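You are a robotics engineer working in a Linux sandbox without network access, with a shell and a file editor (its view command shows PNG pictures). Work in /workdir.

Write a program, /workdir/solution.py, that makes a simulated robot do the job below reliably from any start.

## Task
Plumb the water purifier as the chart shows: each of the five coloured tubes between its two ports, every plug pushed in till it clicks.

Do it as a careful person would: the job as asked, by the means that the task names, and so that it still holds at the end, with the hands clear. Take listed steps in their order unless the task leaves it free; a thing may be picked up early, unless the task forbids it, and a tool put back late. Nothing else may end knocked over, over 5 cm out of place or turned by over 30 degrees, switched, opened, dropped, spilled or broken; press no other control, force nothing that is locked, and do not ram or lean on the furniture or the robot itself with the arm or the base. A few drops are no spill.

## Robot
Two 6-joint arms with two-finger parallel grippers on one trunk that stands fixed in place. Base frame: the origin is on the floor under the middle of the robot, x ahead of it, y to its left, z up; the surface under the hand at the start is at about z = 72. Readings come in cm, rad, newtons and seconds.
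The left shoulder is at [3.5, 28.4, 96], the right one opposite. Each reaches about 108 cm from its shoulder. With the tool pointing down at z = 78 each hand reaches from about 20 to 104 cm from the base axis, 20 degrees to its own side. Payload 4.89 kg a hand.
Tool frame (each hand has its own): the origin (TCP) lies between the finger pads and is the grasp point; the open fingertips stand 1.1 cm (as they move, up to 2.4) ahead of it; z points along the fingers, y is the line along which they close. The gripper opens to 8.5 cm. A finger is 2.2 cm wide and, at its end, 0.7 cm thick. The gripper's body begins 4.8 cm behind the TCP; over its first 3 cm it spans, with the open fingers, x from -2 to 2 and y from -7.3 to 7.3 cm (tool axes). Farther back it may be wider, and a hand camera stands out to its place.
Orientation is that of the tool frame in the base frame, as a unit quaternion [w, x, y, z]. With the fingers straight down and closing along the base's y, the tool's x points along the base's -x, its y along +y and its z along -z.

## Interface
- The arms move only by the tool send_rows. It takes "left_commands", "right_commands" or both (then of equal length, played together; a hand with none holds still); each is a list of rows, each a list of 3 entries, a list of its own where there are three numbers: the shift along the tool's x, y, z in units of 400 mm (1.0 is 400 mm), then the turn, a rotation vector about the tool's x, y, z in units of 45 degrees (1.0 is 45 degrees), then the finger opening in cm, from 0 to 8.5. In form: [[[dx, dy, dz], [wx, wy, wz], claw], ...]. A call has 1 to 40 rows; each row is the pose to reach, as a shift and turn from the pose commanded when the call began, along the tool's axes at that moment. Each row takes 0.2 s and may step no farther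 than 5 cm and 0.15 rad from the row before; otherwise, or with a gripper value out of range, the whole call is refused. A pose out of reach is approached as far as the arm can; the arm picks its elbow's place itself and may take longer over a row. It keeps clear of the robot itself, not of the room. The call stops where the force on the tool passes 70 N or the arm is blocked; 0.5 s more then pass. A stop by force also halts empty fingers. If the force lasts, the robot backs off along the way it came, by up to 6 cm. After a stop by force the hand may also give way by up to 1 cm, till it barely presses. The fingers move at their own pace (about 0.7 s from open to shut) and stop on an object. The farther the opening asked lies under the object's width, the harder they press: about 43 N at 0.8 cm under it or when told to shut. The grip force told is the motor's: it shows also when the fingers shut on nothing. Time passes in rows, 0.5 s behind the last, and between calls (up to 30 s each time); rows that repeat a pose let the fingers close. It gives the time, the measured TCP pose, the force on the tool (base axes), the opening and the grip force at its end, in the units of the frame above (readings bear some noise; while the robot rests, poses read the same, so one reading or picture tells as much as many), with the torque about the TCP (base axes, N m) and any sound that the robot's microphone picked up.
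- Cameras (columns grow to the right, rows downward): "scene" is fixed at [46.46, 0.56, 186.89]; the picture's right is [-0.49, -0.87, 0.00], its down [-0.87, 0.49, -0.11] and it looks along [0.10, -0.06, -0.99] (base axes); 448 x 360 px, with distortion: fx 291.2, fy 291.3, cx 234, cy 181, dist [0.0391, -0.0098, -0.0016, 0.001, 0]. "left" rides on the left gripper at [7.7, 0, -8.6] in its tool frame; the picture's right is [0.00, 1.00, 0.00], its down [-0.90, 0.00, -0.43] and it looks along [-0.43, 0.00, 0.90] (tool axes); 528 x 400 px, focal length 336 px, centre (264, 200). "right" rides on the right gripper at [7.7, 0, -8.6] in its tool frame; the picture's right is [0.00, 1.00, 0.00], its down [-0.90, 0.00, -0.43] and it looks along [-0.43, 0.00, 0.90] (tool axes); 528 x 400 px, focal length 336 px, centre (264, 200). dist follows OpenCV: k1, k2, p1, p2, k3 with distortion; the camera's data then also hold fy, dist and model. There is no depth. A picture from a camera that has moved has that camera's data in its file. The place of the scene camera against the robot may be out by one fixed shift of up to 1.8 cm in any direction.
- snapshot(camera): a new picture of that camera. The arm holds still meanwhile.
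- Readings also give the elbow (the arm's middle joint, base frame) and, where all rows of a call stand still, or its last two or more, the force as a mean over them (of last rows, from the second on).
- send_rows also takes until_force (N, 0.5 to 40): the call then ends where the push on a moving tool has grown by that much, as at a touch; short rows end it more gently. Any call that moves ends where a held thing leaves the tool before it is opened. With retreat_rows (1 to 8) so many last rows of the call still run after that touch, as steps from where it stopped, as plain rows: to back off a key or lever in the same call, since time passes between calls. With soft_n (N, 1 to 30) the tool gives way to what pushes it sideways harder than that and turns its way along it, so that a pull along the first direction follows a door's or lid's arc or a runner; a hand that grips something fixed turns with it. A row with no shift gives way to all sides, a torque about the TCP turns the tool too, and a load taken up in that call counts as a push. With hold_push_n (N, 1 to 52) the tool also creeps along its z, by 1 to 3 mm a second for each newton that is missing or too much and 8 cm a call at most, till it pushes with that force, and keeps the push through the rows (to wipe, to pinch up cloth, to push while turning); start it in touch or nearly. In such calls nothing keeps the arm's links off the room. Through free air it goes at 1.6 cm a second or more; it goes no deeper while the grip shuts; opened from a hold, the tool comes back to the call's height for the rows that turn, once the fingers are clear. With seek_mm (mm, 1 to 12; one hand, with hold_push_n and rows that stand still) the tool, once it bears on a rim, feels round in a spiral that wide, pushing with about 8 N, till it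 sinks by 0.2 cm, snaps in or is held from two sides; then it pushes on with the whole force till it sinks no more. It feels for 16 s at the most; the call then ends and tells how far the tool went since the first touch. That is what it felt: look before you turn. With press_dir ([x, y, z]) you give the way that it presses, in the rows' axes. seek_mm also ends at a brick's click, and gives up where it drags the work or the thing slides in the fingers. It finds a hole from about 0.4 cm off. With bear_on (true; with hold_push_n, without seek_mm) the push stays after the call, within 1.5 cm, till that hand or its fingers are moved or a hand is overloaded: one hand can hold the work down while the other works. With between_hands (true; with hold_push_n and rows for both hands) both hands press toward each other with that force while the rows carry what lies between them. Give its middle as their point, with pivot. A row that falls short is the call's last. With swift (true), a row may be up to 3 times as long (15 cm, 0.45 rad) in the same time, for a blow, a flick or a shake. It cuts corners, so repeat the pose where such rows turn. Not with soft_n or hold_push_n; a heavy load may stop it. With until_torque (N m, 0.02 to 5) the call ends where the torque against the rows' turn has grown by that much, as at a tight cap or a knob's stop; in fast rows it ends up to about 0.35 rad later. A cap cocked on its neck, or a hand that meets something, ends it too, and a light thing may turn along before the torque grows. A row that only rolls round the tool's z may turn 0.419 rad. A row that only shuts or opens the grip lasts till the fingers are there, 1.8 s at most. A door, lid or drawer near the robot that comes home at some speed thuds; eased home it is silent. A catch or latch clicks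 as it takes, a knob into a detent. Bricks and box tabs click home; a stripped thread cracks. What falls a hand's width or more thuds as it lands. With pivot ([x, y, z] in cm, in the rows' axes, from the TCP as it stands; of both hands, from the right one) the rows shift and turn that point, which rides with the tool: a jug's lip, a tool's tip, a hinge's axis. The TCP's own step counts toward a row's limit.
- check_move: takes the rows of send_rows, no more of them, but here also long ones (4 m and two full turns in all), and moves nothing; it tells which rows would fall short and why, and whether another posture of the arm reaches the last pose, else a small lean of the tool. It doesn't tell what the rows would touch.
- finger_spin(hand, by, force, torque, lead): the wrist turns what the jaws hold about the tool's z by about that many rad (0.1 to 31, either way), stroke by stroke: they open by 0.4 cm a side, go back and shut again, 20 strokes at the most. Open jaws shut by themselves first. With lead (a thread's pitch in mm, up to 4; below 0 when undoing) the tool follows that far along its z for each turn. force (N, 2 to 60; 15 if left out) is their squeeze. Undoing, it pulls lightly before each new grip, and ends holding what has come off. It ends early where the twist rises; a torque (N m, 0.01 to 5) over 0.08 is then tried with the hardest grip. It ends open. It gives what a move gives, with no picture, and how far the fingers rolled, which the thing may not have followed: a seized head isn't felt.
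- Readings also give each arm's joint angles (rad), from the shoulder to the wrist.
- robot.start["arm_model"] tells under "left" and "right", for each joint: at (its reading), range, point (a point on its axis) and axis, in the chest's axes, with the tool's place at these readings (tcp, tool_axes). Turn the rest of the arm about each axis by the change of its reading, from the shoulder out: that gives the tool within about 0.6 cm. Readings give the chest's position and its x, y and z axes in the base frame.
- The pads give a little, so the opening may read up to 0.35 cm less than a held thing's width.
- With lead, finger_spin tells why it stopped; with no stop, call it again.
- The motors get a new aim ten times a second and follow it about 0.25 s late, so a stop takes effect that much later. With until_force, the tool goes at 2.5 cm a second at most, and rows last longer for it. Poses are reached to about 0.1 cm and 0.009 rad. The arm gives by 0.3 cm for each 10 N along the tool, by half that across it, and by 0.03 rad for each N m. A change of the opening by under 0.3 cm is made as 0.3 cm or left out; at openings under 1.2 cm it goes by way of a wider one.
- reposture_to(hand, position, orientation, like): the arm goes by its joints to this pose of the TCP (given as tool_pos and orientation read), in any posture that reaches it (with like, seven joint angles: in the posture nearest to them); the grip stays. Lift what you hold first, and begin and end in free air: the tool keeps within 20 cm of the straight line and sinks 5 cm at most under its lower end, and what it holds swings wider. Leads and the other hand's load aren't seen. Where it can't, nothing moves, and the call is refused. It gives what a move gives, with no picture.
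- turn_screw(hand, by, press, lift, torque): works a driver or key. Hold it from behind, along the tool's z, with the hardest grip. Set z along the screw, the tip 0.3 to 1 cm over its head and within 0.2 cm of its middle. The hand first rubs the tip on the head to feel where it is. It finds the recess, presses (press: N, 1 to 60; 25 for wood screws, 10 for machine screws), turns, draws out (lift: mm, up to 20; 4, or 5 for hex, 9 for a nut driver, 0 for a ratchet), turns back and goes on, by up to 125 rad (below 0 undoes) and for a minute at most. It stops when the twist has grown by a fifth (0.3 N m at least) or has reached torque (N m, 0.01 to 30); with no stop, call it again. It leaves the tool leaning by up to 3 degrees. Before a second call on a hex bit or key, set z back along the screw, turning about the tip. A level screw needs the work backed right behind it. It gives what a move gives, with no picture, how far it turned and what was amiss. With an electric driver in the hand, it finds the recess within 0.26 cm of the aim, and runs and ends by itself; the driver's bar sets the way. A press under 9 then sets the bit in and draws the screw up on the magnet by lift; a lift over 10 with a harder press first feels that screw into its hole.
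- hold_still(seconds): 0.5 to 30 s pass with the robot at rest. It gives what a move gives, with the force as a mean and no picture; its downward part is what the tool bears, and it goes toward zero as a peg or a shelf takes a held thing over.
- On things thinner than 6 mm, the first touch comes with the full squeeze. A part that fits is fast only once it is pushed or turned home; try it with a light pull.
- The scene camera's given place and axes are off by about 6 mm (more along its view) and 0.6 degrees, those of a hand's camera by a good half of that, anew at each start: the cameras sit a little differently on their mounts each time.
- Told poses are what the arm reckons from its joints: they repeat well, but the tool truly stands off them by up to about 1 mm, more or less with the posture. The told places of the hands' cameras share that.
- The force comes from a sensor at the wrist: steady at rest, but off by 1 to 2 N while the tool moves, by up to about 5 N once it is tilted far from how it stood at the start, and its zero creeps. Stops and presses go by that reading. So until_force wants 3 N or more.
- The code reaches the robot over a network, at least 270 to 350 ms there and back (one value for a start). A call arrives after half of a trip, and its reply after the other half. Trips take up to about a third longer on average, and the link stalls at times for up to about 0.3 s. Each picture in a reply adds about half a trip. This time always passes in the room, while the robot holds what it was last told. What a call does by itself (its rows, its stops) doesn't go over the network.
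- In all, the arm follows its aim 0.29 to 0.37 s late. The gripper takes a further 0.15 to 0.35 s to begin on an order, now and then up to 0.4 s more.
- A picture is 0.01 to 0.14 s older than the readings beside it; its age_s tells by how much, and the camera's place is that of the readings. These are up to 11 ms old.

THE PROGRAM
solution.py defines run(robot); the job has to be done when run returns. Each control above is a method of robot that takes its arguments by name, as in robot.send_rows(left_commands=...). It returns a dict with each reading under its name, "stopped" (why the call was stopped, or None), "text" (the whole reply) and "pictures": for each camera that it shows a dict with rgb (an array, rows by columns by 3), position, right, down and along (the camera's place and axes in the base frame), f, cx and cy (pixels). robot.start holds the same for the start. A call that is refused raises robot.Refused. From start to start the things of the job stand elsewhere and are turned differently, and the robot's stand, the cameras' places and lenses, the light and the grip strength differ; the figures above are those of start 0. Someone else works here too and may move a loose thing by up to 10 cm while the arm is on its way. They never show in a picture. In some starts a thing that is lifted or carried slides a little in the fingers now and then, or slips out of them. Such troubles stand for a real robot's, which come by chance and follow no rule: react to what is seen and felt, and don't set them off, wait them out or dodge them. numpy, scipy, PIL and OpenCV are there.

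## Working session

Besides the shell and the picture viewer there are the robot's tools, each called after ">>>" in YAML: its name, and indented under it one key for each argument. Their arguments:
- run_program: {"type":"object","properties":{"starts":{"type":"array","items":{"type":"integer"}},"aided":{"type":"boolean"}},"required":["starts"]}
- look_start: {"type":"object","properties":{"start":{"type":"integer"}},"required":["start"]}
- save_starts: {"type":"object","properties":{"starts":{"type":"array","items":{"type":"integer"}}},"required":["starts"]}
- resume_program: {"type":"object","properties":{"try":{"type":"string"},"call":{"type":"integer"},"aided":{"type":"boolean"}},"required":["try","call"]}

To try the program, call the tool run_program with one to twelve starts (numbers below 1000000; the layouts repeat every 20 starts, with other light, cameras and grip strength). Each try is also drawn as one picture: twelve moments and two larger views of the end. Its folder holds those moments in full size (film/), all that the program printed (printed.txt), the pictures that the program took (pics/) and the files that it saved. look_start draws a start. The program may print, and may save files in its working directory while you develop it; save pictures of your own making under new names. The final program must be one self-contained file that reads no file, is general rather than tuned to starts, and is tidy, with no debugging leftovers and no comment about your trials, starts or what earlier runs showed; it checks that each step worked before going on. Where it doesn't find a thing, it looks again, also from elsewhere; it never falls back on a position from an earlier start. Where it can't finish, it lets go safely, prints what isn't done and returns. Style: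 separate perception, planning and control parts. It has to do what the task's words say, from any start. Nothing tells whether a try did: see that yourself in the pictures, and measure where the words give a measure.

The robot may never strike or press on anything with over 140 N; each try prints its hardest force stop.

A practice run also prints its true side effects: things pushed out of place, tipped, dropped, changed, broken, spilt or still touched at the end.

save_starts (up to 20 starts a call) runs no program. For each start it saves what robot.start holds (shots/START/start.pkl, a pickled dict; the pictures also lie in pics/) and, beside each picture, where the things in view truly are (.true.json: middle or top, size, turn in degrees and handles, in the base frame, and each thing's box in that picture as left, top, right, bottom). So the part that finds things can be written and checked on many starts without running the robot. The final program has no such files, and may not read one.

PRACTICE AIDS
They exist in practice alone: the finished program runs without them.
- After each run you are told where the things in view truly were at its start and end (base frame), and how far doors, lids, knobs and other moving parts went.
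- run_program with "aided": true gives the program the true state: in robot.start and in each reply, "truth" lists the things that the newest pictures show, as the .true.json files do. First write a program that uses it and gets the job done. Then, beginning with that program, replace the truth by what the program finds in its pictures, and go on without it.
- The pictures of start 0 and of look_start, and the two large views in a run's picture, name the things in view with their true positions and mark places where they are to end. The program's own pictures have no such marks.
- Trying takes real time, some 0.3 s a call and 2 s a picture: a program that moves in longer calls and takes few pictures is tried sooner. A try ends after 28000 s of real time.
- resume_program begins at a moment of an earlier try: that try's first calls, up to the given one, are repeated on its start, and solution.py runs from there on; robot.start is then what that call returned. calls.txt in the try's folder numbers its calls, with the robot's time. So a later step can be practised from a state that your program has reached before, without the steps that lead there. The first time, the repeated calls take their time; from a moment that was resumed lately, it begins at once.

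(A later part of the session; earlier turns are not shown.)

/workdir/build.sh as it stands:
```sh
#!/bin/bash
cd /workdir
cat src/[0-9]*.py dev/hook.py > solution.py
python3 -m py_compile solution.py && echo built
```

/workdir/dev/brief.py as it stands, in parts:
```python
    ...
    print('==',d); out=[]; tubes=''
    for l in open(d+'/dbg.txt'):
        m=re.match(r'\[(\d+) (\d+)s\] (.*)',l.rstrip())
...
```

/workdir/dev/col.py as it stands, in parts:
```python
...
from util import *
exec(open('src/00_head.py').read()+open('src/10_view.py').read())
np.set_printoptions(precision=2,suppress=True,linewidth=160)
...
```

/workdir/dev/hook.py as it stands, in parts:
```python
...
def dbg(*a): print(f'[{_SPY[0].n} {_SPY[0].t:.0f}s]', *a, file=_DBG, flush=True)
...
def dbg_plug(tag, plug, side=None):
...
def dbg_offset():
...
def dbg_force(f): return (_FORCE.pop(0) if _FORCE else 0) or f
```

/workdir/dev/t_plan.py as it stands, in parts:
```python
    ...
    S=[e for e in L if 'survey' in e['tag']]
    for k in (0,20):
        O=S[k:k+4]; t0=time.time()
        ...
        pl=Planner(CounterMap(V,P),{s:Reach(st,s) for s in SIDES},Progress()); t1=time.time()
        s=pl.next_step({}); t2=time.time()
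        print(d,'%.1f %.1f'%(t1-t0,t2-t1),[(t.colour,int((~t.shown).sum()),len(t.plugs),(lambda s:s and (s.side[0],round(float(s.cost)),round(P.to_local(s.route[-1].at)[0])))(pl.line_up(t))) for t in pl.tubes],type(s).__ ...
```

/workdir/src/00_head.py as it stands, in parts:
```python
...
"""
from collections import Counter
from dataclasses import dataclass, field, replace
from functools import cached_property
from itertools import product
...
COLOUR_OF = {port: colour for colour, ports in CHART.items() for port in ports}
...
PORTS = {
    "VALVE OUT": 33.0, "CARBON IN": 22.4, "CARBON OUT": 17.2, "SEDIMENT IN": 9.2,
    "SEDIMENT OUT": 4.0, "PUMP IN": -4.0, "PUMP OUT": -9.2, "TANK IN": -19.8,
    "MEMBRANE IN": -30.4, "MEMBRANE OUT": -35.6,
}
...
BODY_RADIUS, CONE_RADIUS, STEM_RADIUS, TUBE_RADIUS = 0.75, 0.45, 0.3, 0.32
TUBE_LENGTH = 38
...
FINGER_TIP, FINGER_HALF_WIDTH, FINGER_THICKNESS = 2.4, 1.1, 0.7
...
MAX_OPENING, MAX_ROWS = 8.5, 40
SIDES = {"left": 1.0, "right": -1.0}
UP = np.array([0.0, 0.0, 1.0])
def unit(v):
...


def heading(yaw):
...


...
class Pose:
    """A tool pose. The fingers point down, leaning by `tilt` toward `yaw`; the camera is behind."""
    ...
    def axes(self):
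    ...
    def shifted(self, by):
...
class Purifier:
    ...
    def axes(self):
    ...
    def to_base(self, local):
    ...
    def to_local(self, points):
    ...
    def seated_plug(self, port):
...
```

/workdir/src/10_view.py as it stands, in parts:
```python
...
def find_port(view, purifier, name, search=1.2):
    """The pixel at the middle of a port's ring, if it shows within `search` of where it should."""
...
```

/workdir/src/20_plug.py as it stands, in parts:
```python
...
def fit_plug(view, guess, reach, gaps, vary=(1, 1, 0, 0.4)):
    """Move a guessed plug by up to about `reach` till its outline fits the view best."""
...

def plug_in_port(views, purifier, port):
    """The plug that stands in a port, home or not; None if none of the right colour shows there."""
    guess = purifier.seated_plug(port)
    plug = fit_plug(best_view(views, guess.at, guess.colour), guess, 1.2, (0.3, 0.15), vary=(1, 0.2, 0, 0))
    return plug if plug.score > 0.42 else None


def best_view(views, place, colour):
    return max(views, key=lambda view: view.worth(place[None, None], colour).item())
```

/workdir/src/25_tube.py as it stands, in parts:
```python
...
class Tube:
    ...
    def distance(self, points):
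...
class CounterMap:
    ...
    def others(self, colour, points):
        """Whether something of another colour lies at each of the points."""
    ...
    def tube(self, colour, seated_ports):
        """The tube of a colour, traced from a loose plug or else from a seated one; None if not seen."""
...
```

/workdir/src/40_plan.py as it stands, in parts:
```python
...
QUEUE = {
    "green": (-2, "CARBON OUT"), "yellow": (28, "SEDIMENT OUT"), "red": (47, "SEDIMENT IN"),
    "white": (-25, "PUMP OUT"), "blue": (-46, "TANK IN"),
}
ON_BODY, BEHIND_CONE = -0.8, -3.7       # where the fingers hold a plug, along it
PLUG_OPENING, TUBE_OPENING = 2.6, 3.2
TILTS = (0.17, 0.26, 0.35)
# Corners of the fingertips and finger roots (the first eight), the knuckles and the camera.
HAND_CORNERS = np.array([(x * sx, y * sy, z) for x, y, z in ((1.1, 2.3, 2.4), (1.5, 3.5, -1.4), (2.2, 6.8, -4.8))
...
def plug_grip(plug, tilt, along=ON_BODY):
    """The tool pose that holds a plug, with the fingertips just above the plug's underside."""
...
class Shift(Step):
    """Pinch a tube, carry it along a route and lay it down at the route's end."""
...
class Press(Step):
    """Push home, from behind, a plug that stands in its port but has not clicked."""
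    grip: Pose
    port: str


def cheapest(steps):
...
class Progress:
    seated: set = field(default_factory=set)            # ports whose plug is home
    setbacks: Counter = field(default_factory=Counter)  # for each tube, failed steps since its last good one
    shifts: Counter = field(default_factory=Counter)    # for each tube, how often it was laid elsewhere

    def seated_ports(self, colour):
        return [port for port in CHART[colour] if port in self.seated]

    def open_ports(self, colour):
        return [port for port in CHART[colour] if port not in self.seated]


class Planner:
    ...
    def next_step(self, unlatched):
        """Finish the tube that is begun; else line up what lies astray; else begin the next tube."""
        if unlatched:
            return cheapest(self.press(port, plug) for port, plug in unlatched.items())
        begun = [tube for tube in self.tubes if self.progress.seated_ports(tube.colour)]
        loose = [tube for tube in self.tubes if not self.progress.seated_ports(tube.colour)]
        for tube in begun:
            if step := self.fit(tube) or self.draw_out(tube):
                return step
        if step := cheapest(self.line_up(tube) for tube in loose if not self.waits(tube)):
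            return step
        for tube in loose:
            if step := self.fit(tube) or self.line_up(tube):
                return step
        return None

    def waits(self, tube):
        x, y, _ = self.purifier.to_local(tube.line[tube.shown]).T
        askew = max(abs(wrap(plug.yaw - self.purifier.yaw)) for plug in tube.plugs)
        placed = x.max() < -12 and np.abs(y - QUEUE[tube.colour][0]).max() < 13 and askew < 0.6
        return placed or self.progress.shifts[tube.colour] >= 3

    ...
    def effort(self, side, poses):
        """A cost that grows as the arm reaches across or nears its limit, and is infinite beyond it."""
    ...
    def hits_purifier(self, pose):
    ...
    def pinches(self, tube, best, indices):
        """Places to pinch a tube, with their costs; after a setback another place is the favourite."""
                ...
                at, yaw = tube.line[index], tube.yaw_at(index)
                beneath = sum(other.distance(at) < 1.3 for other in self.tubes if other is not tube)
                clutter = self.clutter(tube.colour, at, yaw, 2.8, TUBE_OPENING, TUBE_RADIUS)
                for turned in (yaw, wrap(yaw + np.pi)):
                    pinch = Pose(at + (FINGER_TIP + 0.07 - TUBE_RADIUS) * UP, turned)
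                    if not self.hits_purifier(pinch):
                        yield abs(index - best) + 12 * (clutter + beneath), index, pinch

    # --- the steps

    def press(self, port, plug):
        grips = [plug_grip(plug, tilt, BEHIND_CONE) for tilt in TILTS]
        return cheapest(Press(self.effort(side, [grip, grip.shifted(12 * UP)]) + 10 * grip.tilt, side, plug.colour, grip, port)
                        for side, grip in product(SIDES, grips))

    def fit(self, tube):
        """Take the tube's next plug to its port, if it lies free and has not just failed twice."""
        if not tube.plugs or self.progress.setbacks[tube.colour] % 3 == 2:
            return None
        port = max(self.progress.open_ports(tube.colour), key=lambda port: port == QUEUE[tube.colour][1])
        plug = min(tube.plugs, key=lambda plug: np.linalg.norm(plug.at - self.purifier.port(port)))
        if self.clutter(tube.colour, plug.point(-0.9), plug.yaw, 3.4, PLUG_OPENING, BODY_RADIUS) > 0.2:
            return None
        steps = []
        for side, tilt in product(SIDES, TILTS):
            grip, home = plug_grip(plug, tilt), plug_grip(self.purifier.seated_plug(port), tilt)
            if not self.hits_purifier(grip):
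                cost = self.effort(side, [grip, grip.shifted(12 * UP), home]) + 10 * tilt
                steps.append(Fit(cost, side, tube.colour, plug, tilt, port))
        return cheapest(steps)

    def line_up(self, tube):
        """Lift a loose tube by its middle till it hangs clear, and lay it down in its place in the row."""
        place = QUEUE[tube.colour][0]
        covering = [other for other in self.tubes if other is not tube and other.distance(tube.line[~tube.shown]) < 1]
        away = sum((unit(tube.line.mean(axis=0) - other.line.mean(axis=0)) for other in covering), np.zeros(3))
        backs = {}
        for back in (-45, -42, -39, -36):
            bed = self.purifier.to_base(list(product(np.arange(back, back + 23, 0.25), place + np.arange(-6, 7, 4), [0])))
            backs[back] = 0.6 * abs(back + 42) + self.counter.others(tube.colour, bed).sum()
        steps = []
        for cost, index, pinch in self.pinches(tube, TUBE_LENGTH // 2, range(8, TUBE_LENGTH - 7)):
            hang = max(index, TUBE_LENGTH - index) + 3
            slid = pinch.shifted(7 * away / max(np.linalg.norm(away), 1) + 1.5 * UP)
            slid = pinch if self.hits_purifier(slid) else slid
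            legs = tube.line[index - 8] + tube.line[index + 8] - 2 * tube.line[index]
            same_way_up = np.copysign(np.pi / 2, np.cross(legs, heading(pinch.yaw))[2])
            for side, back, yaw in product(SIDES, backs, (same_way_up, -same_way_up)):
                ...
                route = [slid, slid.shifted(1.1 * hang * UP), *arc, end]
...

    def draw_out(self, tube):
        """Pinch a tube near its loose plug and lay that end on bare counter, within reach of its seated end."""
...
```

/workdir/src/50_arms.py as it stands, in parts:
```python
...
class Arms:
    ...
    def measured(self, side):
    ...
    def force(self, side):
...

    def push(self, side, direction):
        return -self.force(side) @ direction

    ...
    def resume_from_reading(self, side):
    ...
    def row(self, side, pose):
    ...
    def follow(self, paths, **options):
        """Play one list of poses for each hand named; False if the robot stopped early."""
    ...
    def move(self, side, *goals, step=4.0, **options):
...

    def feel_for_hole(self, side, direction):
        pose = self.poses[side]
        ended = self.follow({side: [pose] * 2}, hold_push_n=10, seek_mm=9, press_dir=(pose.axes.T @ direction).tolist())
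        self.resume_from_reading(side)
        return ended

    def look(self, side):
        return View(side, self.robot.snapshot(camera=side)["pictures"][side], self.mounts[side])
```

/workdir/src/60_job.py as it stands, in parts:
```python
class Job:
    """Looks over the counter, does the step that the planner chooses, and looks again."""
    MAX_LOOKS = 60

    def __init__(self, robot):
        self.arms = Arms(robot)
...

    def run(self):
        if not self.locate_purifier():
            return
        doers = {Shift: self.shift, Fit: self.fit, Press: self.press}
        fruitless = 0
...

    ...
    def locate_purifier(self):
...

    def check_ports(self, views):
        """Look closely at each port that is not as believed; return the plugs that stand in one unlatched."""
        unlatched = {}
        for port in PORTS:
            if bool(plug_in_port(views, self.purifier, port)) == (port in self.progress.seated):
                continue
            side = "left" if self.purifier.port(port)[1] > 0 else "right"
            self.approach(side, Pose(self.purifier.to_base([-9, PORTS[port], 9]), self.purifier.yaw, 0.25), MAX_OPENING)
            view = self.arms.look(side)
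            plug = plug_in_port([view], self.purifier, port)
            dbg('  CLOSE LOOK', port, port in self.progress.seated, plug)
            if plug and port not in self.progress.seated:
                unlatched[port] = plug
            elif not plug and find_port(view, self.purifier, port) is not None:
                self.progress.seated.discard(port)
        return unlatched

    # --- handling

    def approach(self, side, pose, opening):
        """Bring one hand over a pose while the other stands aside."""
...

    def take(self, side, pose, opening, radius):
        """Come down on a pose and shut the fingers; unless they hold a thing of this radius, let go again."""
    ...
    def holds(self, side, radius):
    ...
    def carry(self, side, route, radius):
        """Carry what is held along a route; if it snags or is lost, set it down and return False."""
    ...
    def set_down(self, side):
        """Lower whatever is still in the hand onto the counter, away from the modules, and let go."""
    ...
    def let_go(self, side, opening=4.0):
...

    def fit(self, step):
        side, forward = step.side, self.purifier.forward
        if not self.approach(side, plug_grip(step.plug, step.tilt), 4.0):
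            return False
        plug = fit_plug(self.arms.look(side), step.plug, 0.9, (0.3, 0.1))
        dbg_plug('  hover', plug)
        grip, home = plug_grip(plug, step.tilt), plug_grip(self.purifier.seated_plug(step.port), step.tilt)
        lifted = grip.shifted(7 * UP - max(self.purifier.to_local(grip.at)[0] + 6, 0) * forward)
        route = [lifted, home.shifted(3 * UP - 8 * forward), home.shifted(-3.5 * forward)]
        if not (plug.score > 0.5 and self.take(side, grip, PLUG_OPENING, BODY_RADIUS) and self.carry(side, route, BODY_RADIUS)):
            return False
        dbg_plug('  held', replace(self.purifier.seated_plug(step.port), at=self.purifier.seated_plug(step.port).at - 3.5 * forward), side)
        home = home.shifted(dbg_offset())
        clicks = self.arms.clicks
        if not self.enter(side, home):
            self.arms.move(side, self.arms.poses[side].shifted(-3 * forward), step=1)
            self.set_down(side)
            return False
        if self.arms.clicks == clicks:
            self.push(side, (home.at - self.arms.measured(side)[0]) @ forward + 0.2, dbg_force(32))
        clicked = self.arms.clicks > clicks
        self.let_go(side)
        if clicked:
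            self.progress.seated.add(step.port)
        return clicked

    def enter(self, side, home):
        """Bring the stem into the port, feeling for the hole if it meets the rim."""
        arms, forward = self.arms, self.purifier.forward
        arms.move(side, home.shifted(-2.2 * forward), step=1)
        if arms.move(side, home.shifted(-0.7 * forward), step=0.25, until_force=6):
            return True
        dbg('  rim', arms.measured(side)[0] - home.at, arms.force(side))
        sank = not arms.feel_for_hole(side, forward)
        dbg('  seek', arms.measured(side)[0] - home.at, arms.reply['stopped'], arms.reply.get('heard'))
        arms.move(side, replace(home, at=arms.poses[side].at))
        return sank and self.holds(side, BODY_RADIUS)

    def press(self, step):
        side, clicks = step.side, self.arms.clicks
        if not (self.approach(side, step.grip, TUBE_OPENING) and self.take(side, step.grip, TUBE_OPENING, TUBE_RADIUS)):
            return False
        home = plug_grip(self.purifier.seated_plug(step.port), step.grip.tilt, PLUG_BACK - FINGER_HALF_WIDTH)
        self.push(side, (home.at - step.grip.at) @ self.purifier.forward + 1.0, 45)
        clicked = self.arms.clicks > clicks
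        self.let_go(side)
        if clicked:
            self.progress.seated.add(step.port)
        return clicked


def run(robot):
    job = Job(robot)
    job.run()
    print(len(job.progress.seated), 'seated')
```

```bash
cd /workdir && python3 - <<'E'
def sub(p,a,b):
    s=open(p).read(); assert s.count(a)==1,(p,a,s.count(a)); open(p,'w').write(s.replace(a,b))
def between(p,a,b,new):
    s=open(p).read(); i=s.index(a); j=s.index(b,i) if b else len(s); open(p,'w').write(s[:i]+new+s[j:])
between('src/20_plug.py','def plug_in_port','def best_view','''def plug_in_port(views, purifier, port):
    """Whether a plug of the right colour stands in a port, home or not."""
    plug = purifier.seated_plug(port)
    return fit_plug(best_view(views, plug.at, plug.colour), plug, 1.2, (0.3, 0.15), vary=(1, 0.2, 0, 0)).score > 0.37


''')
p='src/40_plan.py'
sub(p,'''    """Push home, from behind, a plug that stands in its port but has not clicked."""
    grip: Pose
    port: str
''','''    """Push home a plug that stands in its port but has not clicked."""
    grip: Pose
    radius: float
    port: str
''')
sub(p,"PLUG_OPENING, TUBE_OPENING = 2.6, 3.2\n","PLUG_OPENING, TUBE_OPENING = 2.6, 3.2\nLATCH_TRAVEL = 0.6                      # how far from home a plug meets the port's latch\n")
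sub(p,'''    seated: set = field(default_factory=set)            # ports whose plug is home
''','''    seated: set = field(default_factory=set)            # ports whose plug is in
    silent: set = field(default_factory=set)            # those of them that would not click
''')
sub(p,"return cheapest(self.press(port, plug) for port, plug in unlatched.items())","return cheapest(self.press(port) for port in unlatched)")
sub(p,"x.max() < -12 and","x.max() < -10 and")
between(p,"    def press(self","    def fit(self",'''    def press(self, port):
        """Hold the plug in turn by its body, which keeps it straight, and behind its cone, where it can't slide."""
        plug = self.purifier.seated_plug(port)
        along, radius = ((ON_BODY, BODY_RADIUS), (BEHIND_CONE, TUBE_RADIUS))[self.progress.setbacks[plug.colour] % 2]
        grips = [plug_grip(plug, tilt, along - LATCH_TRAVEL) for tilt in TILTS]
        return cheapest(Press(self.effort(side, [grip, grip.shifted(12 * UP)]) + 10 * grip.tilt,
                              side, plug.colour, grip, radius, port) for side, grip in product(SIDES, grips))

''')
between(p,"    def line_up(self","    def draw_out(self",'''    def bed(self, side, colour):
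        """The best place for an arm to lay down the middle of a tube in the row, and its cost."""
        beds = []
        for back, aside in product(range(-45, -29, 3), (0, 4, -4)):
            left = QUEUE[colour][0] + aside
            at = self.purifier.to_base([back, left, FINGER_TIP + 0.25])
            area = list(product(np.arange(back, back + 23, 0.25), left + np.arange(-6, 7, 4), [0]))
            crowding = self.counter.others(colour, self.purifier.to_base(area)).sum()
            beds.append((0.6 * abs(back + 42) + abs(aside) + crowding + self.effort(side, [Pose(at)]), at))
        return min(beds, key=lambda bed: bed[0])

    def line_up(self, tube):
        """Lift a loose tube by its middle till it hangs clear, and lay it down in its place in the row."""
        covering = [other for other in self.tubes if other is not tube and other.distance(tube.line[~tube.shown]) < 1]
        away = sum((unit(tube.line.mean(axis=0) - other.line.mean(axis=0)) for other in covering), np.zeros(3))
        beds = {side: self.bed(side, tube.colour) for side in SIDES}
        steps = []
        for cost, index, pinch in self.pinches(tube, TUBE_LENGTH // 2, range(8, TUBE_LENGTH - 7)):
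            hang = max(index, TUBE_LENGTH - index) + 3
            slid = pinch.shifted(7 * away / max(np.linalg.norm(away), 1) + 1.5 * UP)
            slid = pinch if self.hits_purifier(slid) else slid
            legs = tube.line[index - 8] + tube.line[index + 8] - 2 * tube.line[index]
            same_way_up = np.copysign(np.pi / 2, np.cross(legs, heading(pinch.yaw))[2])
            for (side, (bed_cost, bed)), yaw in product(beds.items(), (same_way_up, -same_way_up)):
                end = Pose(bed, self.purifier.yaw + yaw)
                arc = [end.shifted(hang * (ahead * self.purifier.forward + height * UP))
                       for ahead, height in ((1.05, 1.15), (0.8, 0.9), (0.4, 0.58), (0.12, 0.22))]
                route = [slid, slid.shifted(1.1 * hang * UP), *arc, end]
                total = (cost + bed_cost + 15 * len(covering) + self.effort(side, [pinch, *route[1:3], end])
                         + abs(end.yaw - pinch.yaw) + 15 * (yaw != same_way_up))
                steps.append(Shift(total, side, tube.colour, pinch, route))
        return cheapest(steps)

''')
p='src/50_arms.py'
between(p,"    def feel_for_hole","    def look(",'''    def feel_for_hole(self, side, direction):
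        pose = self.poses[side]
        self.follow({side: [pose] * 2}, hold_push_n=10, seek_mm=9, press_dir=(pose.axes.T @ direction).tolist())
        self.resume_from_reading(side)

''')
p='src/60_job.py'
between(p,"    def check_ports","    # --- handling",'''    def check_ports(self, views):
        """Look closely at each port that is not as believed; return those in which a plug stands unlatched."""
        unlatched = []
        for port in PORTS:
            if plug_in_port(views, self.purifier, port) == (port in self.progress.seated):
                continue
            side = "left" if self.purifier.port(port)[1] > 0 else "right"
            self.approach(side, Pose(self.purifier.to_base([-9, PORTS[port], 9]), self.purifier.yaw, 0.25), MAX_OPENING)
            view = self.arms.look(side)
            filled = plug_in_port([view], self.purifier, port)
            dbg('  CLOSE LOOK', port, port in self.progress.seated, filled)
            if filled and port not in self.progress.seated:
                unlatched.append(port)
            elif not filled and find_port(view, self.purifier, port) is not None:
                self.progress.seated.discard(port)
                self.progress.silent.discard(port)
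        return unlatched

''')
between(p,"    def push(self","    # --- the steps",'''    def enter(self, side, home):
        """Bring the stem up to the port and feel it into the hole, as far as the latch."""
        arms, forward, clicks = self.arms, self.purifier.forward, self.arms.clicks
        arms.move(side, home.shifted(0.3 * forward), step=0.25, until_force=6)
        dbg('  rim', arms.measured(side)[0] - home.at, arms.force(side))
        if arms.clicks == clicks:
            arms.feel_for_hole(side, forward)
            dbg('  seek', arms.measured(side)[0] - home.at, arms.reply['stopped'], arms.reply.get('heard'))
            arms.move(side, replace(home, at=arms.poses[side].at))
        sank = (home.at - arms.measured(side)[0]) @ forward < LATCH_TRAVEL + 0.45
        return arms.clicks > clicks or (sank and self.holds(side, BODY_RADIUS))

    def push(self, side, travel, force):
        """Push on, a little at a time, up to a click, a travel or a force; rock a plug that wedges."""
        arms, (forward, left, _) = self.arms, self.purifier.axes.T
        clicks, start = arms.clicks, arms.measured(side)[0]
        rocking = (0.4 * UP, 0.25 * left, -0.15 * UP, -0.25 * left)
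        log = []
        for _ in range(int((travel + 2) / 0.25)):
            load = arms.push(side, forward)
            if arms.clicks > clicks or (arms.measured(side)[0] - start) @ forward > travel or load > force:
                break
            aim = arms.poses[side].shifted(0.25 * forward)
            arms.move(side, aim, *[aim.shifted(by) for by in rocking if load > 20], aim, step=0.26)
            log.append('%.2f:%.0f' % ((arms.measured(side)[0] - start) @ forward - travel, arms.push(side, forward)))
        dbg('  push', arms.clicks > clicks, ' '.join(log))
        arms.move(side, replace(arms.poses[side], at=arms.measured(side)[0]))

''')
between(p,"    def fit(self",None,'''    def fit(self, step):
        arms, side, forward = self.arms, step.side, self.purifier.forward
        if not self.approach(side, plug_grip(step.plug, step.tilt), 4.0):
            return False
        plug = fit_plug(arms.look(side), step.plug, 0.9, (0.3, 0.1))
        dbg_plug('  hover', plug)
        grip = plug_grip(plug, step.tilt)
        home = plug_grip(self.purifier.seated_plug(step.port), step.tilt).shifted(self.SAG * UP)
        lifted = grip.shifted(7 * UP - max(self.purifier.to_local(grip.at)[0] + 6, 0) * forward)
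        route = [lifted, home.shifted(3 * UP - 8 * forward), home.shifted(-3.5 * forward)]
        if not (plug.score > 0.5 and self.take(side, grip, PLUG_OPENING, BODY_RADIUS)
                and self.carry(side, route, BODY_RADIUS)):
            return False
        dbg_plug('  held', replace(self.purifier.seated_plug(step.port), at=self.purifier.seated_plug(step.port).at - 3.5 * forward), side)
        home = home.shifted(dbg_offset())
        clicks = arms.clicks
        if not self.enter(side, home):
            arms.move(side, arms.poses[side].shifted(-3 * forward), step=1)
            self.set_down(side)
            return False
        if arms.clicks == clicks:
            self.push(side, (home.at - arms.measured(side)[0]) @ forward + 0.3, dbg_force(32))
        clicked = arms.clicks > clicks
        self.let_go(side)
        if clicked:
            self.progress.seated.add(step.port)
        return clicked

    def press(self, step):
        side, clicks = step.side, self.arms.clicks
        if self.approach(side, step.grip, TUBE_OPENING) and self.take(side, step.grip, TUBE_OPENING, step.radius):
            self.push(side, LATCH_TRAVEL + (0.4 if step.radius == BODY_RADIUS else 1.2), 42)
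            self.let_go(side)
        if self.arms.clicks == clicks:
            if self.progress.setbacks[step.colour] < 6:
                return False
            self.progress.silent.add(step.port)
        self.progress.seated.add(step.port)
        return True

    # --- the end

    def stand_clear(self):
        for side in SIDES:
            if self.arms.opening[side] == 0:
                self.set_down(side)

    def report(self):
        for port, colour in COLOUR_OF.items():
            if port not in self.progress.seated:
                print(f"Not done: the {colour} tube is not plugged into {port}.")
            elif port in self.progress.silent:
                print(f"Not done: the {colour} plug in {port} did not click.")
        if len(self.progress.seated - self.progress.silent) == len(PORTS):
            print("Done: all ten plugs clicked home and are seen in their ports.")


def run(robot):
    job = Job(robot)
    try:
        job.work()
    except robot.Refused as refusal:
        print(f"A call was refused: {refusal}")
        with suppress(robot.Refused):
            job.stand_clear()
    job.report()
''')
sub(p,"    def run(self):\n        if not self.locate_purifier():\n            return\n","    def work(self):\n        if not self.locate_purifier():\n            print(\"The purifier was not found.\")\n            return\n")
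sub(p,"    MAX_LOOKS = 60\n","    MAX_LOOKS = 60\n    SAG = 0.1       # how far the stem of a held plug hangs below its aim\n")
sub('src/00_head.py',"from collections import Counter\n","from collections import Counter\nfrom contextlib import suppress\n")
E
cat >> dev/hook.py <<'E'
_DROP = {}
_carry = Job.carry; _NC = [0]
def _c(self, side, route, radius):
    _NC[0] += 1; k = _DROP.get(_NC[0])
    if k is not None:
        k = min(k, len(route)); dbg('  INJECTED DROP after', k)
        self.arms.move(side, *route[:k], step=2.5); self.arms.grip(side, 4.0); self.arms.grip(side, 0); route = route[k:] or route[-1:]
    return _carry(self, side, route, radius)
Job.carry = _c
E
./build.sh; sed -i "s/pl.next_step({})/pl.next_step([])/; s/for k in (0,20)/for k in (0,)/" dev/t_plan.py; python3 dev/t_plan.py runs/011_start{9,11,16,17} runs/010_start{6,0}
```

```text
built
runs/011_start9 2.4 0.3 [('green', 0, 2, ('r', 3, -45)), ('yellow', 0, 2, ('l', 16, -45)), ('red', 1, 2, ('l', 12, -42)), ('white', 0, 2, ('r', 3, -42)), ('blue', 0, 2, ('r', 2, -45))] Shift []
runs/011_start11 2.1 0.3 [('green', 0, 2, ('l', 5, -45)), ('yellow', 0, 2, ('l', 4, -39)), ('red', 0, 2, ('l', 10, -33)), ('white', 0, 2, ('r', -3, -39)), ('blue', 2, 2, ('r', 28, -36))] Shift []
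runs/011_start16 2.2 0.4 [('green', 0, 2, ('l', 26, -45)), ('yellow', 1, 2, ('l', 14, -42)), ('red', 0, 2, ('l', -4, -42)), ('white', 0, 2, ('r', -4, -42)), ('blue', 0, 2, ('r', -6, -42))] Shift []
runs/011_start17 2.2 0.3 [('green', 0, 2, ('l', 7, -45)), ('yellow', 0, 2, ('l', 4, -45)), ('red', 0, 2, ('l', -6, -42)), ('white', 0, 1, ('r', -5, -42)), ('blue', 0, 2, ('r', -4, -42))] Shift []
runs/010_start6 2.2 0.3 [('green', 0, 2, ('l', 19, -45)), ('yellow', 0, 2, ('l', -1, -42)), ('red', 3, 2, ('l', 41, -42)), ('white', 0, 2, ('r', -5, -42)), ('blue', 15, 2, ('r', 60, -42))] Shift []
runs/010_start0 2.2 0.3 [('green', 0, 2, ('l', 5, -42)), ('yellow', 0, 2, ('l', 1, -42)), ('red', 1, 2, ('l', 16, -39)), ('white', 0, 2, ('r', 16, -42)), ('blue', 1, 2, ('r', 12, -39))] Shift []
```

```bash
cd /workdir && ./build.sh && tail -3 solution.py
```

```text
built
        self.arms.move(side, *route[:k], step=2.5); self.arms.grip(side, 4.0); self.arms.grip(side, 0); route = route[k:] or route[-1:]
    return _carry(self, side, route, radius)
Job.carry = _c
```

>>> run_program:
  starts: [3,8,9,10,11,12,13,14]
  aided: true

```text
start 3: the program ran to its end; ended at 822 s after 325 calls; force stops 0; side effects: none; picture: runs/016_start3/film.png
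truly, at the start (base frame, cm): red tube middle [67.0, 14.3, 72.4]; red plug middle [79.2, 16.5, 72.7], turned -105.0 degrees; red plug middle [76.5, 6.4, 72.7], turned -105.0 degrees; yellow tube middle [65.4, -13.2, 72.6]; yellow plug middle [76.5, -7.8, 72.8], turned -89.0 degrees; yellow plug middle [76.8, -18.2, 72.7], turned -90.0 degrees; green tube middle [61.4, 32.4, 72.4]; green plug middle [68.7, 42.4, 72.7], turned -61.0 degrees; green plug middle [73.7, 33.3, 72.7], turned -61.0 degrees; white tube middle [68.0, -26.8, 72.4]; white plug middle [80.3, -27.8, 72.7], turned -119.0 degrees; white plug middle [75.2, -36.9, 72.7], turned -119.0 degrees; blue tube middle [68.2, -4.7, 72.4]; blue plug middle [80.2, -1.6, 72.7], turned -101.0 degrees; blue plug middle [78.3, -11.8, 72.7], turned -100.0 degrees
truly, at the end (base frame, cm): red tube middle [73.8, 26.2, 75.0]; red plug middle [83.6, 38.0, 76.5], turned -90.0 degrees; red plug middle [83.7, 14.5, 76.5], turned -91.0 degrees; yellow tube middle [73.1, 18.4, 74.6]; yellow plug middle [83.6, 27.6, 76.5], turned -90.0 degrees; yellow plug middle [83.7, 9.3, 76.5], turned -91.0 degrees; green tube middle [73.6, 11.9, 74.5]; green plug middle [83.7, 22.4, 76.5], turned -89.0 degrees; green plug middle [83.6, 1.3, 76.5], turned -91.0 degrees; white tube middle [73.5, -14.6, 74.6]; white plug middle [83.6, -4.0, 76.5], turned -89.0 degrees; white plug middle [83.8, -25.2, 76.5], turned -90.0 degrees; blue tube middle [72.9, -22.4, 74.5]; blue plug middle [83.6, -14.6, 76.5], turned -89.0 degrees; blue plug middle [83.6, -30.4, 76.5], turned -90.0 degrees
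Done: all ten plugs clicked home and are seen in their ports.
real 966 s, cpu 33 s

start 8: the program ran to its end; ended at 786 s after 319 calls; force stops 0; side effects: none; picture: runs/016_start8/film.png
truly, at the start (base frame, cm): red tube middle [74.4, 26.7, 72.4]; red plug middle [86.6, 28.7, 72.7], turned -105.0 degrees; red plug middle [83.8, 18.7, 72.7], turned -105.0 degrees; yellow tube middle [70.4, -8.9, 72.4]; yellow plug middle [82.9, -6.8, 72.7], turned -106.0 degrees; yellow plug middle [79.4, -17.3, 72.7], turned -106.0 degrees; green tube middle [70.0, 31.6, 72.6]; green plug middle [81.3, 35.1, 72.7], turned -100.0 degrees; green plug middle [81.1, 26.4, 72.8], turned -92.0 degrees; white tube middle [66.0, -19.5, 72.6]; white plug middle [72.6, -7.5, 72.8], turned -51.0 degrees; white plug middle [79.3, -22.1, 72.7], turned -77.0 degrees; blue tube middle [72.5, 10.4, 72.4]; blue plug middle [84.9, 10.9, 72.7], turned -113.0 degrees; blue plug middle [80.9, 1.3, 72.7], turned -113.0 degrees
truly, at the end (base frame, cm): red tube middle [78.8, 26.2, 74.9]; red plug middle [88.7, 38.0, 76.5], turned -90.0 degrees; red plug middle [88.6, 14.4, 76.5], turned -91.0 degrees; yellow tube middle [78.2, 18.4, 74.6]; yellow plug middle [88.7, 27.6, 76.5], turned -90.0 degrees; yellow plug middle [88.7, 9.2, 76.5], turned -91.0 degrees; green tube middle [78.5, 11.8, 74.5]; green plug middle [88.6, 22.4, 76.5], turned -89.0 degrees; green plug middle [88.7, 1.2, 76.5], turned -91.0 degrees; white tube middle [78.5, -14.6, 74.6]; white plug middle [88.7, -4.0, 76.5], turned -89.0 degrees; white plug middle [88.6, -25.2, 76.5], turned -91.0 degrees; blue tube middle [78.0, -22.4, 74.6]; blue plug middle [88.7, -14.6, 76.5], turned -90.0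 degrees; blue plug middle [88.7, -30.4, 76.5], turned -90.0 degrees
Done: all ten plugs clicked home and are seen in their ports.
real 933 s, cpu 33 s

start 9: the program ran to its end; ended at 803 s after 311 calls; force stops 0; side effects: none; picture: runs/016_start9/film.png
truly, at the start (base frame, cm): red tube middle [61.9, 11.7, 72.4]; red plug middle [75.0, 15.2, 72.7], turned -121.0 degrees; red plug middle [69.7, 6.2, 72.7], turned -121.0 degrees; yellow tube middle [59.7, -27.5, 72.4]; yellow plug middle [67.9, -18.2, 72.7], turned -66.0 degrees; yellow plug middle [72.1, -27.7, 72.7], turned -66.0 degrees; green tube middle [47.8, 15.5, 72.5]; green plug middle [59.1, 20.9, 72.7], turned -89.0 degrees; green plug middle [59.0, 10.5, 72.8], turned -89.0 degrees; white tube middle [56.4, -44.1, 72.4]; white plug middle [63.0, -33.6, 72.7], turned -57.0 degrees; white plug middle [68.7, -42.3, 72.7], turned -57.0 degrees; blue tube middle [65.4, -1.0, 72.4]; blue plug middle [76.9, 3.6, 72.7], turned -93.0 degrees; blue plug middle [76.4, -6.8, 72.7], turned -93.0 degrees
truly, at the end (base frame, cm): red tube middle [69.4, 14.3, 75.1]; red plug middle [78.7, 28.0, 76.5], turned -90.0 degrees; red plug middle [78.6, 4.4, 76.5], turned -91.0 degrees; yellow tube middle [68.1, 8.4, 74.5]; yellow plug middle [78.7, 17.6, 76.5], turned -89.0 degrees; yellow plug middle [78.7, -0.8, 76.5], turned -91.0 degrees; green tube middle [68.5, 1.8, 74.4]; green plug middle [78.6, 12.4, 76.5], turned -89.0 degrees; green plug middle [78.7, -8.8, 76.5], turned -91.0 degrees; white tube middle [68.5, -24.6, 74.7]; white plug middle [78.7, -14.0, 76.5], turned -89.0 degrees; white plug middle [78.7, -35.2, 76.5], turned -91.0 degrees; blue tube middle [67.8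, -32.5, 74.7]; blue plug middle [78.6, -24.6, 76.5], turned -90.0 degrees; blue plug middle [78.6, -40.4, 76.5], turned -90.0 degrees
Done: all ten plugs clicked home and are seen in their ports.
real 946 s, cpu 33 s

start 10: the program ran to its end; ended at 791 s after 320 calls; force stops 0; side effects: none; picture: runs/016_start10/film.png
truly, at the start (base frame, cm): red tube middle [69.1, 31.9, 72.9]; red plug middle [82.3, 29.7, 72.7], turned -123.0 degrees; red plug middle [72.2, 19.2, 72.8], turned -141.0 degrees; yellow tube middle [72.3, -5.5, 72.4]; yellow plug middle [82.7, 1.3, 72.7], turned -84.0 degrees; yellow plug middle [84.2, -10.6, 72.7], turned -89.0 degrees; green tube middle [62.2, 32.3, 72.4]; green plug middle [72.3, 39.5, 72.7], turned -79.0 degrees; green plug middle [74.0, 30.3, 72.7], turned -74.0 degrees; white tube middle [71.7, -17.5, 72.6]; white plug middle [73.8, -4.0, 72.8], turned -32.0 degrees; white plug middle [84.8, -15.0, 72.7], turned -52.0 degrees; blue tube middle [75.4, 9.2, 72.4]; blue plug middle [85.6, 16.2, 72.7], turned -80.0 degrees; blue plug middle [87.3, 6.0, 72.7], turned -80.0 degrees
truly, at the end (base frame, cm): red tube middle [78.7, 31.2, 75.0]; red plug middle [88.6, 43.0, 76.5], turned -90.0 degrees; red plug middle [88.6, 19.4, 76.5], turned -91.0 degrees; yellow tube middle [78.1, 23.4, 74.6]; yellow plug middle [88.7, 32.6, 76.5], turned -89.0 degrees; yellow plug middle [88.6, 14.2, 76.5], turned -91.0 degrees; green tube middle [78.5, 16.8, 74.5]; green plug middle [88.6, 27.4, 76.5], turned -89.0 degrees; green plug middle [88.6, 6.2, 76.5], turned -91.0 degrees; white tube middle [78.4, -9.6, 74.6]; white plug middle [88.6, 1.0, 76.5], turned -89.0 degrees; white plug middle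 [88.6, -20.2, 76.5], turned -91.0 degrees; blue tube middle [77.9, -17.4, 74.6]; blue plug middle [88.7, -9.6, 76.5], turned -90.0 degrees; blue plug middle [88.6, -25.4, 76.5], turned -90.0 degrees
Done: all ten plugs clicked home and are seen in their ports.
real 917 s, cpu 33 s

start 11: the program ran to its end; ended at 845 s after 332 calls; force stops 0; side effects: none; picture: runs/016_start11/film.png
truly, at the start (base frame, cm): red tube middle [51.4, 14.4, 72.6]; red plug middle [60.2, 23.0, 72.7], turned -69.0 degrees; red plug middle [63.3, 14.3, 72.8], turned -65.0 degrees; yellow tube middle [52.0, -11.3, 72.4]; yellow plug middle [64.4, -10.5, 72.7], turned -111.0 degrees; yellow plug middle [60.7, -20.2, 72.7], turned -111.0 degrees; green tube middle [49.5, 40.2, 72.4]; green plug middle [61.9, 40.3, 72.7], turned -114.0 degrees; green plug middle [57.6, 30.8, 72.7], turned -114.0 degrees; white tube middle [55.7, -39.0, 72.4]; white plug middle [66.9, -33.8, 72.7], turned -90.0 degrees; white plug middle [67.0, -44.2, 72.7], turned -90.0 degrees; blue tube middle [55.1, 7.4, 72.4]; blue plug middle [67.5, 5.8, 72.7], turned -122.0 degrees; blue plug middle [61.8, -2.9, 72.7], turned -121.0 degrees
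truly, at the end (base frame, cm): red tube middle [58.8, 21.1, 75.0]; red plug middle [68.6, 33.0, 76.5], turned -90.0 degrees; red plug middle [68.7, 9.4, 76.5], turned -90.0 degrees; yellow tube middle [58.2, 13.3, 74.6]; yellow plug middle [68.7, 22.6, 76.5], turned -90.0 degrees; yellow plug middle [68.7, 4.2, 76.5], turned -90.0 degrees; green tube middle [58.6, 6.8, 74.5]; green plug middle [68.7, 17.4, 76.5], turned -89.0 degrees; green plug middle [68.7, -3.8, 76.5], turned -90.0 degrees; white tube middle [58.5, -19.6, 74.6]; white plug middle [68.7, -9.0, 76.5], turned -89.0 degrees; white plug middle [68.7, -30.2, 76.5], turned -91.0 degrees; blue tube middle [57.9, -27.4, 74.7]; blue plug middle [68.7, -19.6, 76.5], turned -90.0 degrees; blue plug middle [68.6, -35.4, 76.5], turned -90.0 degrees
Done: all ten plugs clicked home and are seen in their ports.
real 999 s, cpu 33 s

start 12: the program ran to its end; ended at 773 s after 306 calls; force stops 0; side effects: none; picture: runs/016_start12/film.png
truly, at the start (base frame, cm): red tube middle [64.6, 9.6, 72.6]; red plug middle [76.8, 11.3, 72.7], turned -107.0 degrees; red plug middle [74.0, 1.4, 72.8], turned -107.0 degrees; yellow tube middle [59.1, -12.8, 72.4]; yellow plug middle [70.2, -7.2, 72.7], turned -88.0 degrees; yellow plug middle [70.5, -17.6, 72.7], turned -88.0 degrees; green tube middle [70.4, 26.0, 72.4]; green plug middle [81.5, 31.6, 72.7], turned -88.0 degrees; green plug middle [81.9, 21.2, 72.7], turned -88.0 degrees; white tube middle [62.6, -27.0, 72.4]; white plug middle [75.0, -27.3, 72.7], turned -116.0 degrees; white plug middle [70.4, -36.7, 72.7], turned -116.0 degrees; blue tube middle [68.8, 2.7, 72.4]; blue plug middle [80.9, 5.1, 72.7], turned -104.0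 degrees; blue plug middle [78.5, -5.0, 72.7], turned -104.0 degrees
truly, at the end (base frame, cm): red tube middle [73.8, 21.2, 75.0]; red plug middle [83.7, 33.0, 76.5], turned -90.0 degrees; red plug middle [83.7, 9.4, 76.5], turned -91.0 degrees; yellow tube middle [73.1, 13.5, 74.6]; yellow plug middle [83.7, 22.6, 76.5], turned -89.0 degrees; yellow plug middle [83.6, 4.2, 76.5], turned -91.0 degrees; green tube middle [73.5, 6.8, 74.5]; green plug middle [83.6, 17.4, 76.5], turned -89.0 degrees; green plug middle [83.6, -3.8, 76.5], turned -91.0 degrees; white tube middle [73.5, -19.6, 74.6]; white plug middle [83.6, -9.0, 76.5], turned -89.0 degrees; white plug middle [83.7, -30.2, 76.5], turned -91.0 degrees; blue tube middle [72.9, -27.4, 74.6]; blue plug middle [83.6, -19.6, 76.5], turned -90.0 degrees; blue plug middle [83.6, -35.4, 76.5], turned -90.0 degrees
Done: all ten plugs clicked home and are seen in their ports.
real 915 s, cpu 30 s

start 13: the program ran to its end; ended at 824 s after 314 calls; force stops 0; side effects: none; picture: runs/016_start13/film.png
truly, at the start (base frame, cm): red tube middle [61.6, 3.4, 72.4]; red plug middle [73.8, 6.0, 72.7], turned -103.0 degrees; red plug middle [71.4, -4.2, 72.8], turned -103.0 degrees; yellow tube middle [74.2, -23.1, 72.4]; yellow plug middle [82.9, -14.3, 72.7], turned -70.0 degrees; yellow plug middle [86.5, -24.0, 72.7], turned -70.0 degrees; green tube middle [73.8, 18.6, 72.4]; green plug middle [85.6, 22.5, 72.7], turned -96.0 degrees; green plug middle [84.4, 12.2, 72.7], turned -96.0 degrees; white tube middle [65.2, -33.5, 72.5]; white plug middle [71.8, -23.0, 72.8], turned -57.0 degrees; white plug middle [77.8, -32.4, 72.7], turned -60.0 degrees; blue tube middle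 [74.6, -2.4, 72.4]; blue plug middle [83.8, 5.9, 72.7], turned -73.0 degrees; blue plug middle [86.9, -4.0, 72.7], turned -73.0 degrees
truly, at the end (base frame, cm): red tube middle [78.8, 15.8, 75.1]; red plug middle [88.6, 28.0, 76.5], turned -90.0 degrees; red plug middle [88.7, 4.5, 76.5], turned -91.0 degrees; yellow tube middle [79.8, 9.0, 76.5]; yellow plug middle [88.7, -0.7, 76.5], turned -91.0 degrees; yellow plug middle [88.7, 17.6, 76.5], turned -89.0 degrees; green tube middle [78.6, 2.1, 74.2]; green plug middle [88.7, 12.4, 76.5], turned -89.0 degrees; green plug middle [88.7, -8.7, 76.5], turned -91.0 degrees; white tube middle [78.5, -24.6, 74.6]; white plug middle [88.7, -14.0, 76.5], turned -89.0 degrees; white plug middle [88.8, -35.2, 76.5], turned -90.0 degrees; blue tube middle [77.9, -32.3, 74.7]; blue plug middle [88.8, -24.6, 76.5], turned -90.0 degrees; blue plug middle [88.7, -40.4, 76.5], turned -90.0 degrees
Done: all ten plugs clicked home and are seen in their ports.
real 978 s, cpu 31 s

start 14: the program ran to its end; ended at 906 s after 380 calls; force stops 0; side effects: none; picture: runs/016_start14/film.png
truly, at the start (base frame, cm): red tube middle [74.8, 11.6, 72.4]; red plug middle [84.7, 18.9, 72.7], turned -78.0 degrees; red plug middle [86.8, 8.8, 72.7], turned -78.0 degrees; yellow tube middle [71.6, -18.6, 72.6]; yellow plug middle [81.7, -11.7, 72.7], turned -78.0 degrees; yellow plug middle [82.8, -18.7, 72.8], turned -64.0 degrees; green tube middle [72.4, 32.1, 72.4]; green plug middle [81.8, 40.2, 72.7], turned -74.0 degrees; green plug middle [84.7, 30.2, 72.7], turned -74.0 degrees; white tube middle [68.1, -29.4, 72.7]; white plug middle [79.7, -28.9, 72.8], turned -114.0 degrees; white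 plug middle [77.4, -37.8, 72.7], turned -110.0 degrees; blue tube middle [69.5, -2.6, 72.4]; blue plug middle [80.4, 3.3, 72.7], turned -87.0 degrees; blue plug middle [81.0, -7.1, 72.7], turned -86.0 degrees
truly, at the end (base frame, cm): red tube middle [78.8, 21.2, 75.0]; red plug middle [88.7, 33.0, 76.5], turned -90.0 degrees; red plug middle [88.7, 9.4, 76.5], turned -91.0 degrees; yellow tube middle [78.1, 13.4, 74.6]; yellow plug middle [88.6, 22.6, 76.5], turned -89.0 degrees; yellow plug middle [88.7, 4.2, 76.5], turned -91.0 degrees; green tube middle [78.5, 6.8, 74.5]; green plug middle [88.7, 17.4, 76.5], turned -89.0 degrees; green plug middle [88.7, -3.8, 76.5], turned -91.0 degrees; white tube middle [78.5, -19.6, 75.1]; white plug middle [88.7, -30.2, 76.5], turned 89.0 degrees; white plug middle [88.6, -9.0, 76.5], turned 91.0 degrees; blue tube middle [77.9, -27.4, 74.8]; blue plug middle [88.7, -19.6, 76.5], turned -90.0 degrees; blue plug middle [88.7, -35.4, 76.5], turned -90.0 degrees
Done: all ten plugs clicked home and are seen in their ports.
real 1052 s, cpu 35 s
```

```bash
cd /workdir && cat > dev/odd.py <<'E'
"""per run: step string, forces, and only the odd lines"""
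import sys,re,subprocess
for d in sys.argv[1:]:
    L=subprocess.run(['python3','dev/brief.py',d],capture_output=True,text=True).stdout.splitlines()[1:]
    g=re.search(r'grip (\d+)',open(d+'/dbg.txt').read())
    print('==',d[5:],'grip',g and g.group(1),' '.join(l.split()[1]+l.split()[2][0] for l in L),'| N',' '.join(re.findall(r'push [TF] (\d+)N',' '.join(L))))
    for l in L:
        m=re.search(r' seek \[(.*?)\][^A-Z]*?(None None|sides( None)?)',l)
        if m:
            v=[float(x) for x in m.group(1).split()]
            if -0.8<v[0]<0 and max(abs(v[1]),abs(v[2]))<0.3: l=l.replace(m.group(0),'')
        if re.search(r'SETBACK|heard|take|seek|hover|held|STOP|CLOSE|FAILED|NONE|DROP|^\d+ P',l): print('   ',re.sub(r'  +',' ',l)[:260])
E
python3 dev/odd.py runs/016_start{3,8,9,10,11,12,13,14}
```

```text
== 016_start3 grip 35 Sr Sg Sy Sb Sw Fg Fg Fy Fy Fr Fr Fw Fw Fb Fb | N 19 13 16 18 13 16 15 19 16
    148 F yellow (-25,33,-3°) (-24,25,10°) held true-est [0.1 0.12 0.31] yaw 1 tilt 90 score 0.00 push T 16N@-0.33
    303 F blue (-20,-41,-80°) seek [-0.4 0.3 0.04] None None push T 16N@-0.47
== 016_start8 grip 30 Sb Sw Sr Sg Sy Fg Fg Fy Fy Fr Fr Fw Fw Fb Fb | N 18 21 25 11 12 18 11
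    252 F white (-23,-30,-90°) hover true-est [0.08 0.02 0.03] yaw 1 tilt 90 score 0.55 push T 12N@-0.44
== 016_start9 grip 43 Sw Sb Sg Sr Sy Fg Fg Fy Fy Fr Fr Fw Fw Fb Fb | N 9 14 17 25 18 11
== 016_start10 grip 25 Sr Sb Sg Sw Sy Fg Fg Fy Fy Fr Fr Fw Fw Fb Fb | N 20 18 19 12 15 13 28
== 016_start11 grip 28 Sw Sy Sg Sr Sb Fg Fg Fy Fy Fr Fr Fw Fw Fb Fb | N 23 21 13 23 21 9 22 17 18 15
== 016_start12 grip 44 Sr Sb Sy Sg Fg Fg Fy Fy Fr Fr Fw Fw Fb Fb | N 22 25 21 19 19 12 20
    243 F white (-15,-30,-62°) seek [0.05 0.06 0.07] it sank and bears again, or is held from two sides snap
== 016_start13 grip 40 Sr Sb Sw Sg Fg Fg Fy Fy Fr Fr Fw Fw Fb Fb | N 15 20 17 14 19 17 18 23 21 12
== 016_start14 grip 35 Sr Sb Sg Sy Sw Fg Fg Fy Fy Fr Fr Fw Fw Pw Fb Fb | N 21 21 10 20 16 25 30 42 17 14
    145 F green (-22,-5,-85°) seek [ 0.03 -0.03 -0.03] it sank and bears again, or is held from two sides snap
    280 F white (-23,-31,-88°) held true-est [-0.04 0.04 0.32] yaw 1 tilt 95 score 0.00 seek [-0.82 0.05 -0.29] it sank and bears again, or is held from two sides push F 30N@0.16 SETBACK CLOSE LOOK MEMBRANE IN False True
    311 P white hid2 push T 42N@-0.66
```

View /workdir/runs/016_start14/film.png

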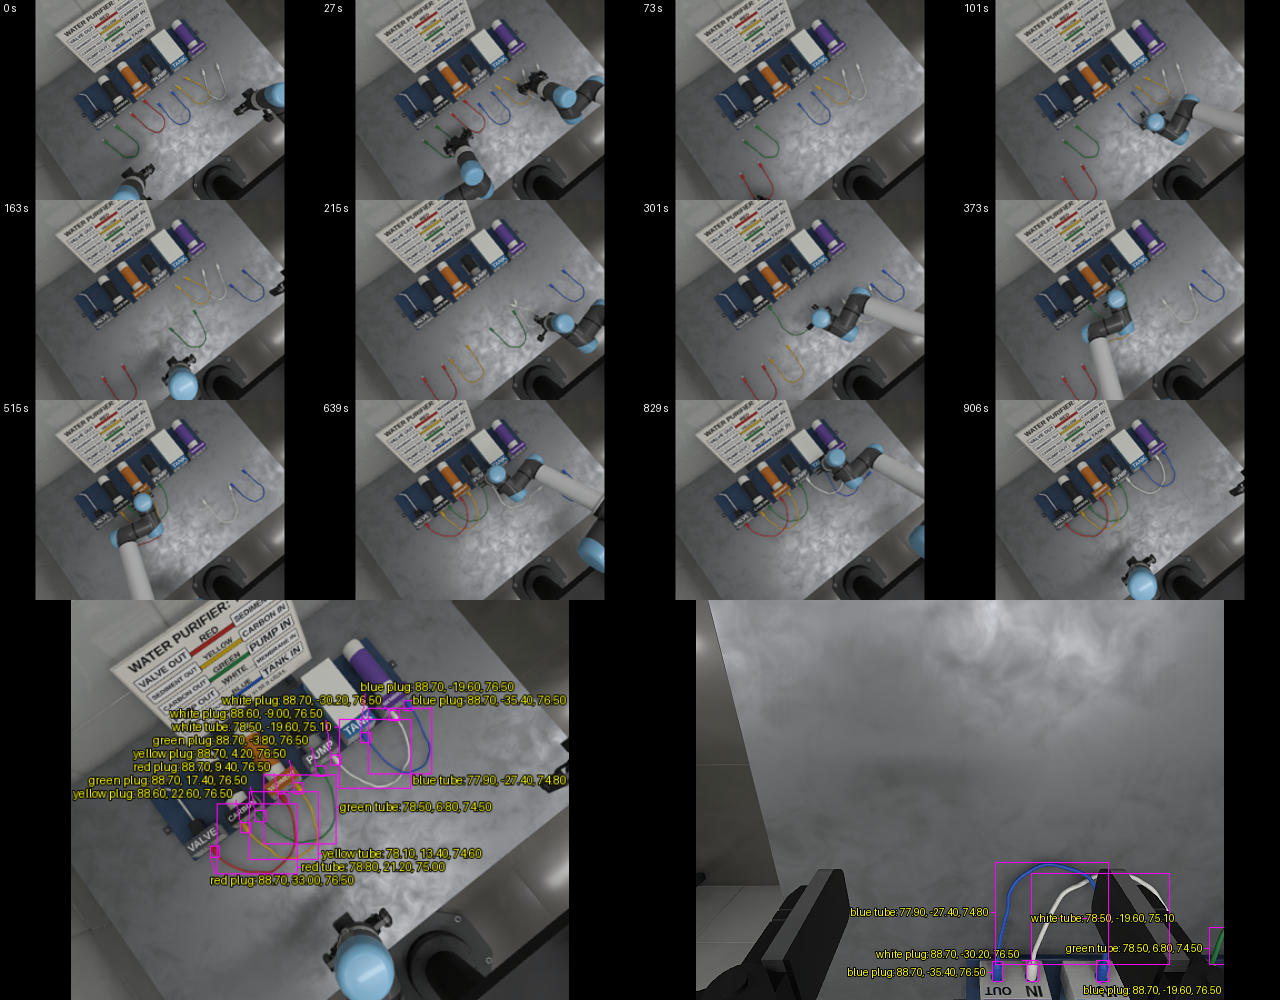

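```bash
cd /workdir && ./build.sh && cat >> solution.py <<'E'
_run2 = _run
def _run(robot):
    g = np.random.default_rng(int(abs(robot.start['left_tool_pos'][0]) * 100))
    for n in range(1, 26):
        if g.random() < 0.36: _DROP[n] = int(g.choice([1, 2, 3, 3, 4]))
    _run2(robot)
E
```

```text
built
```

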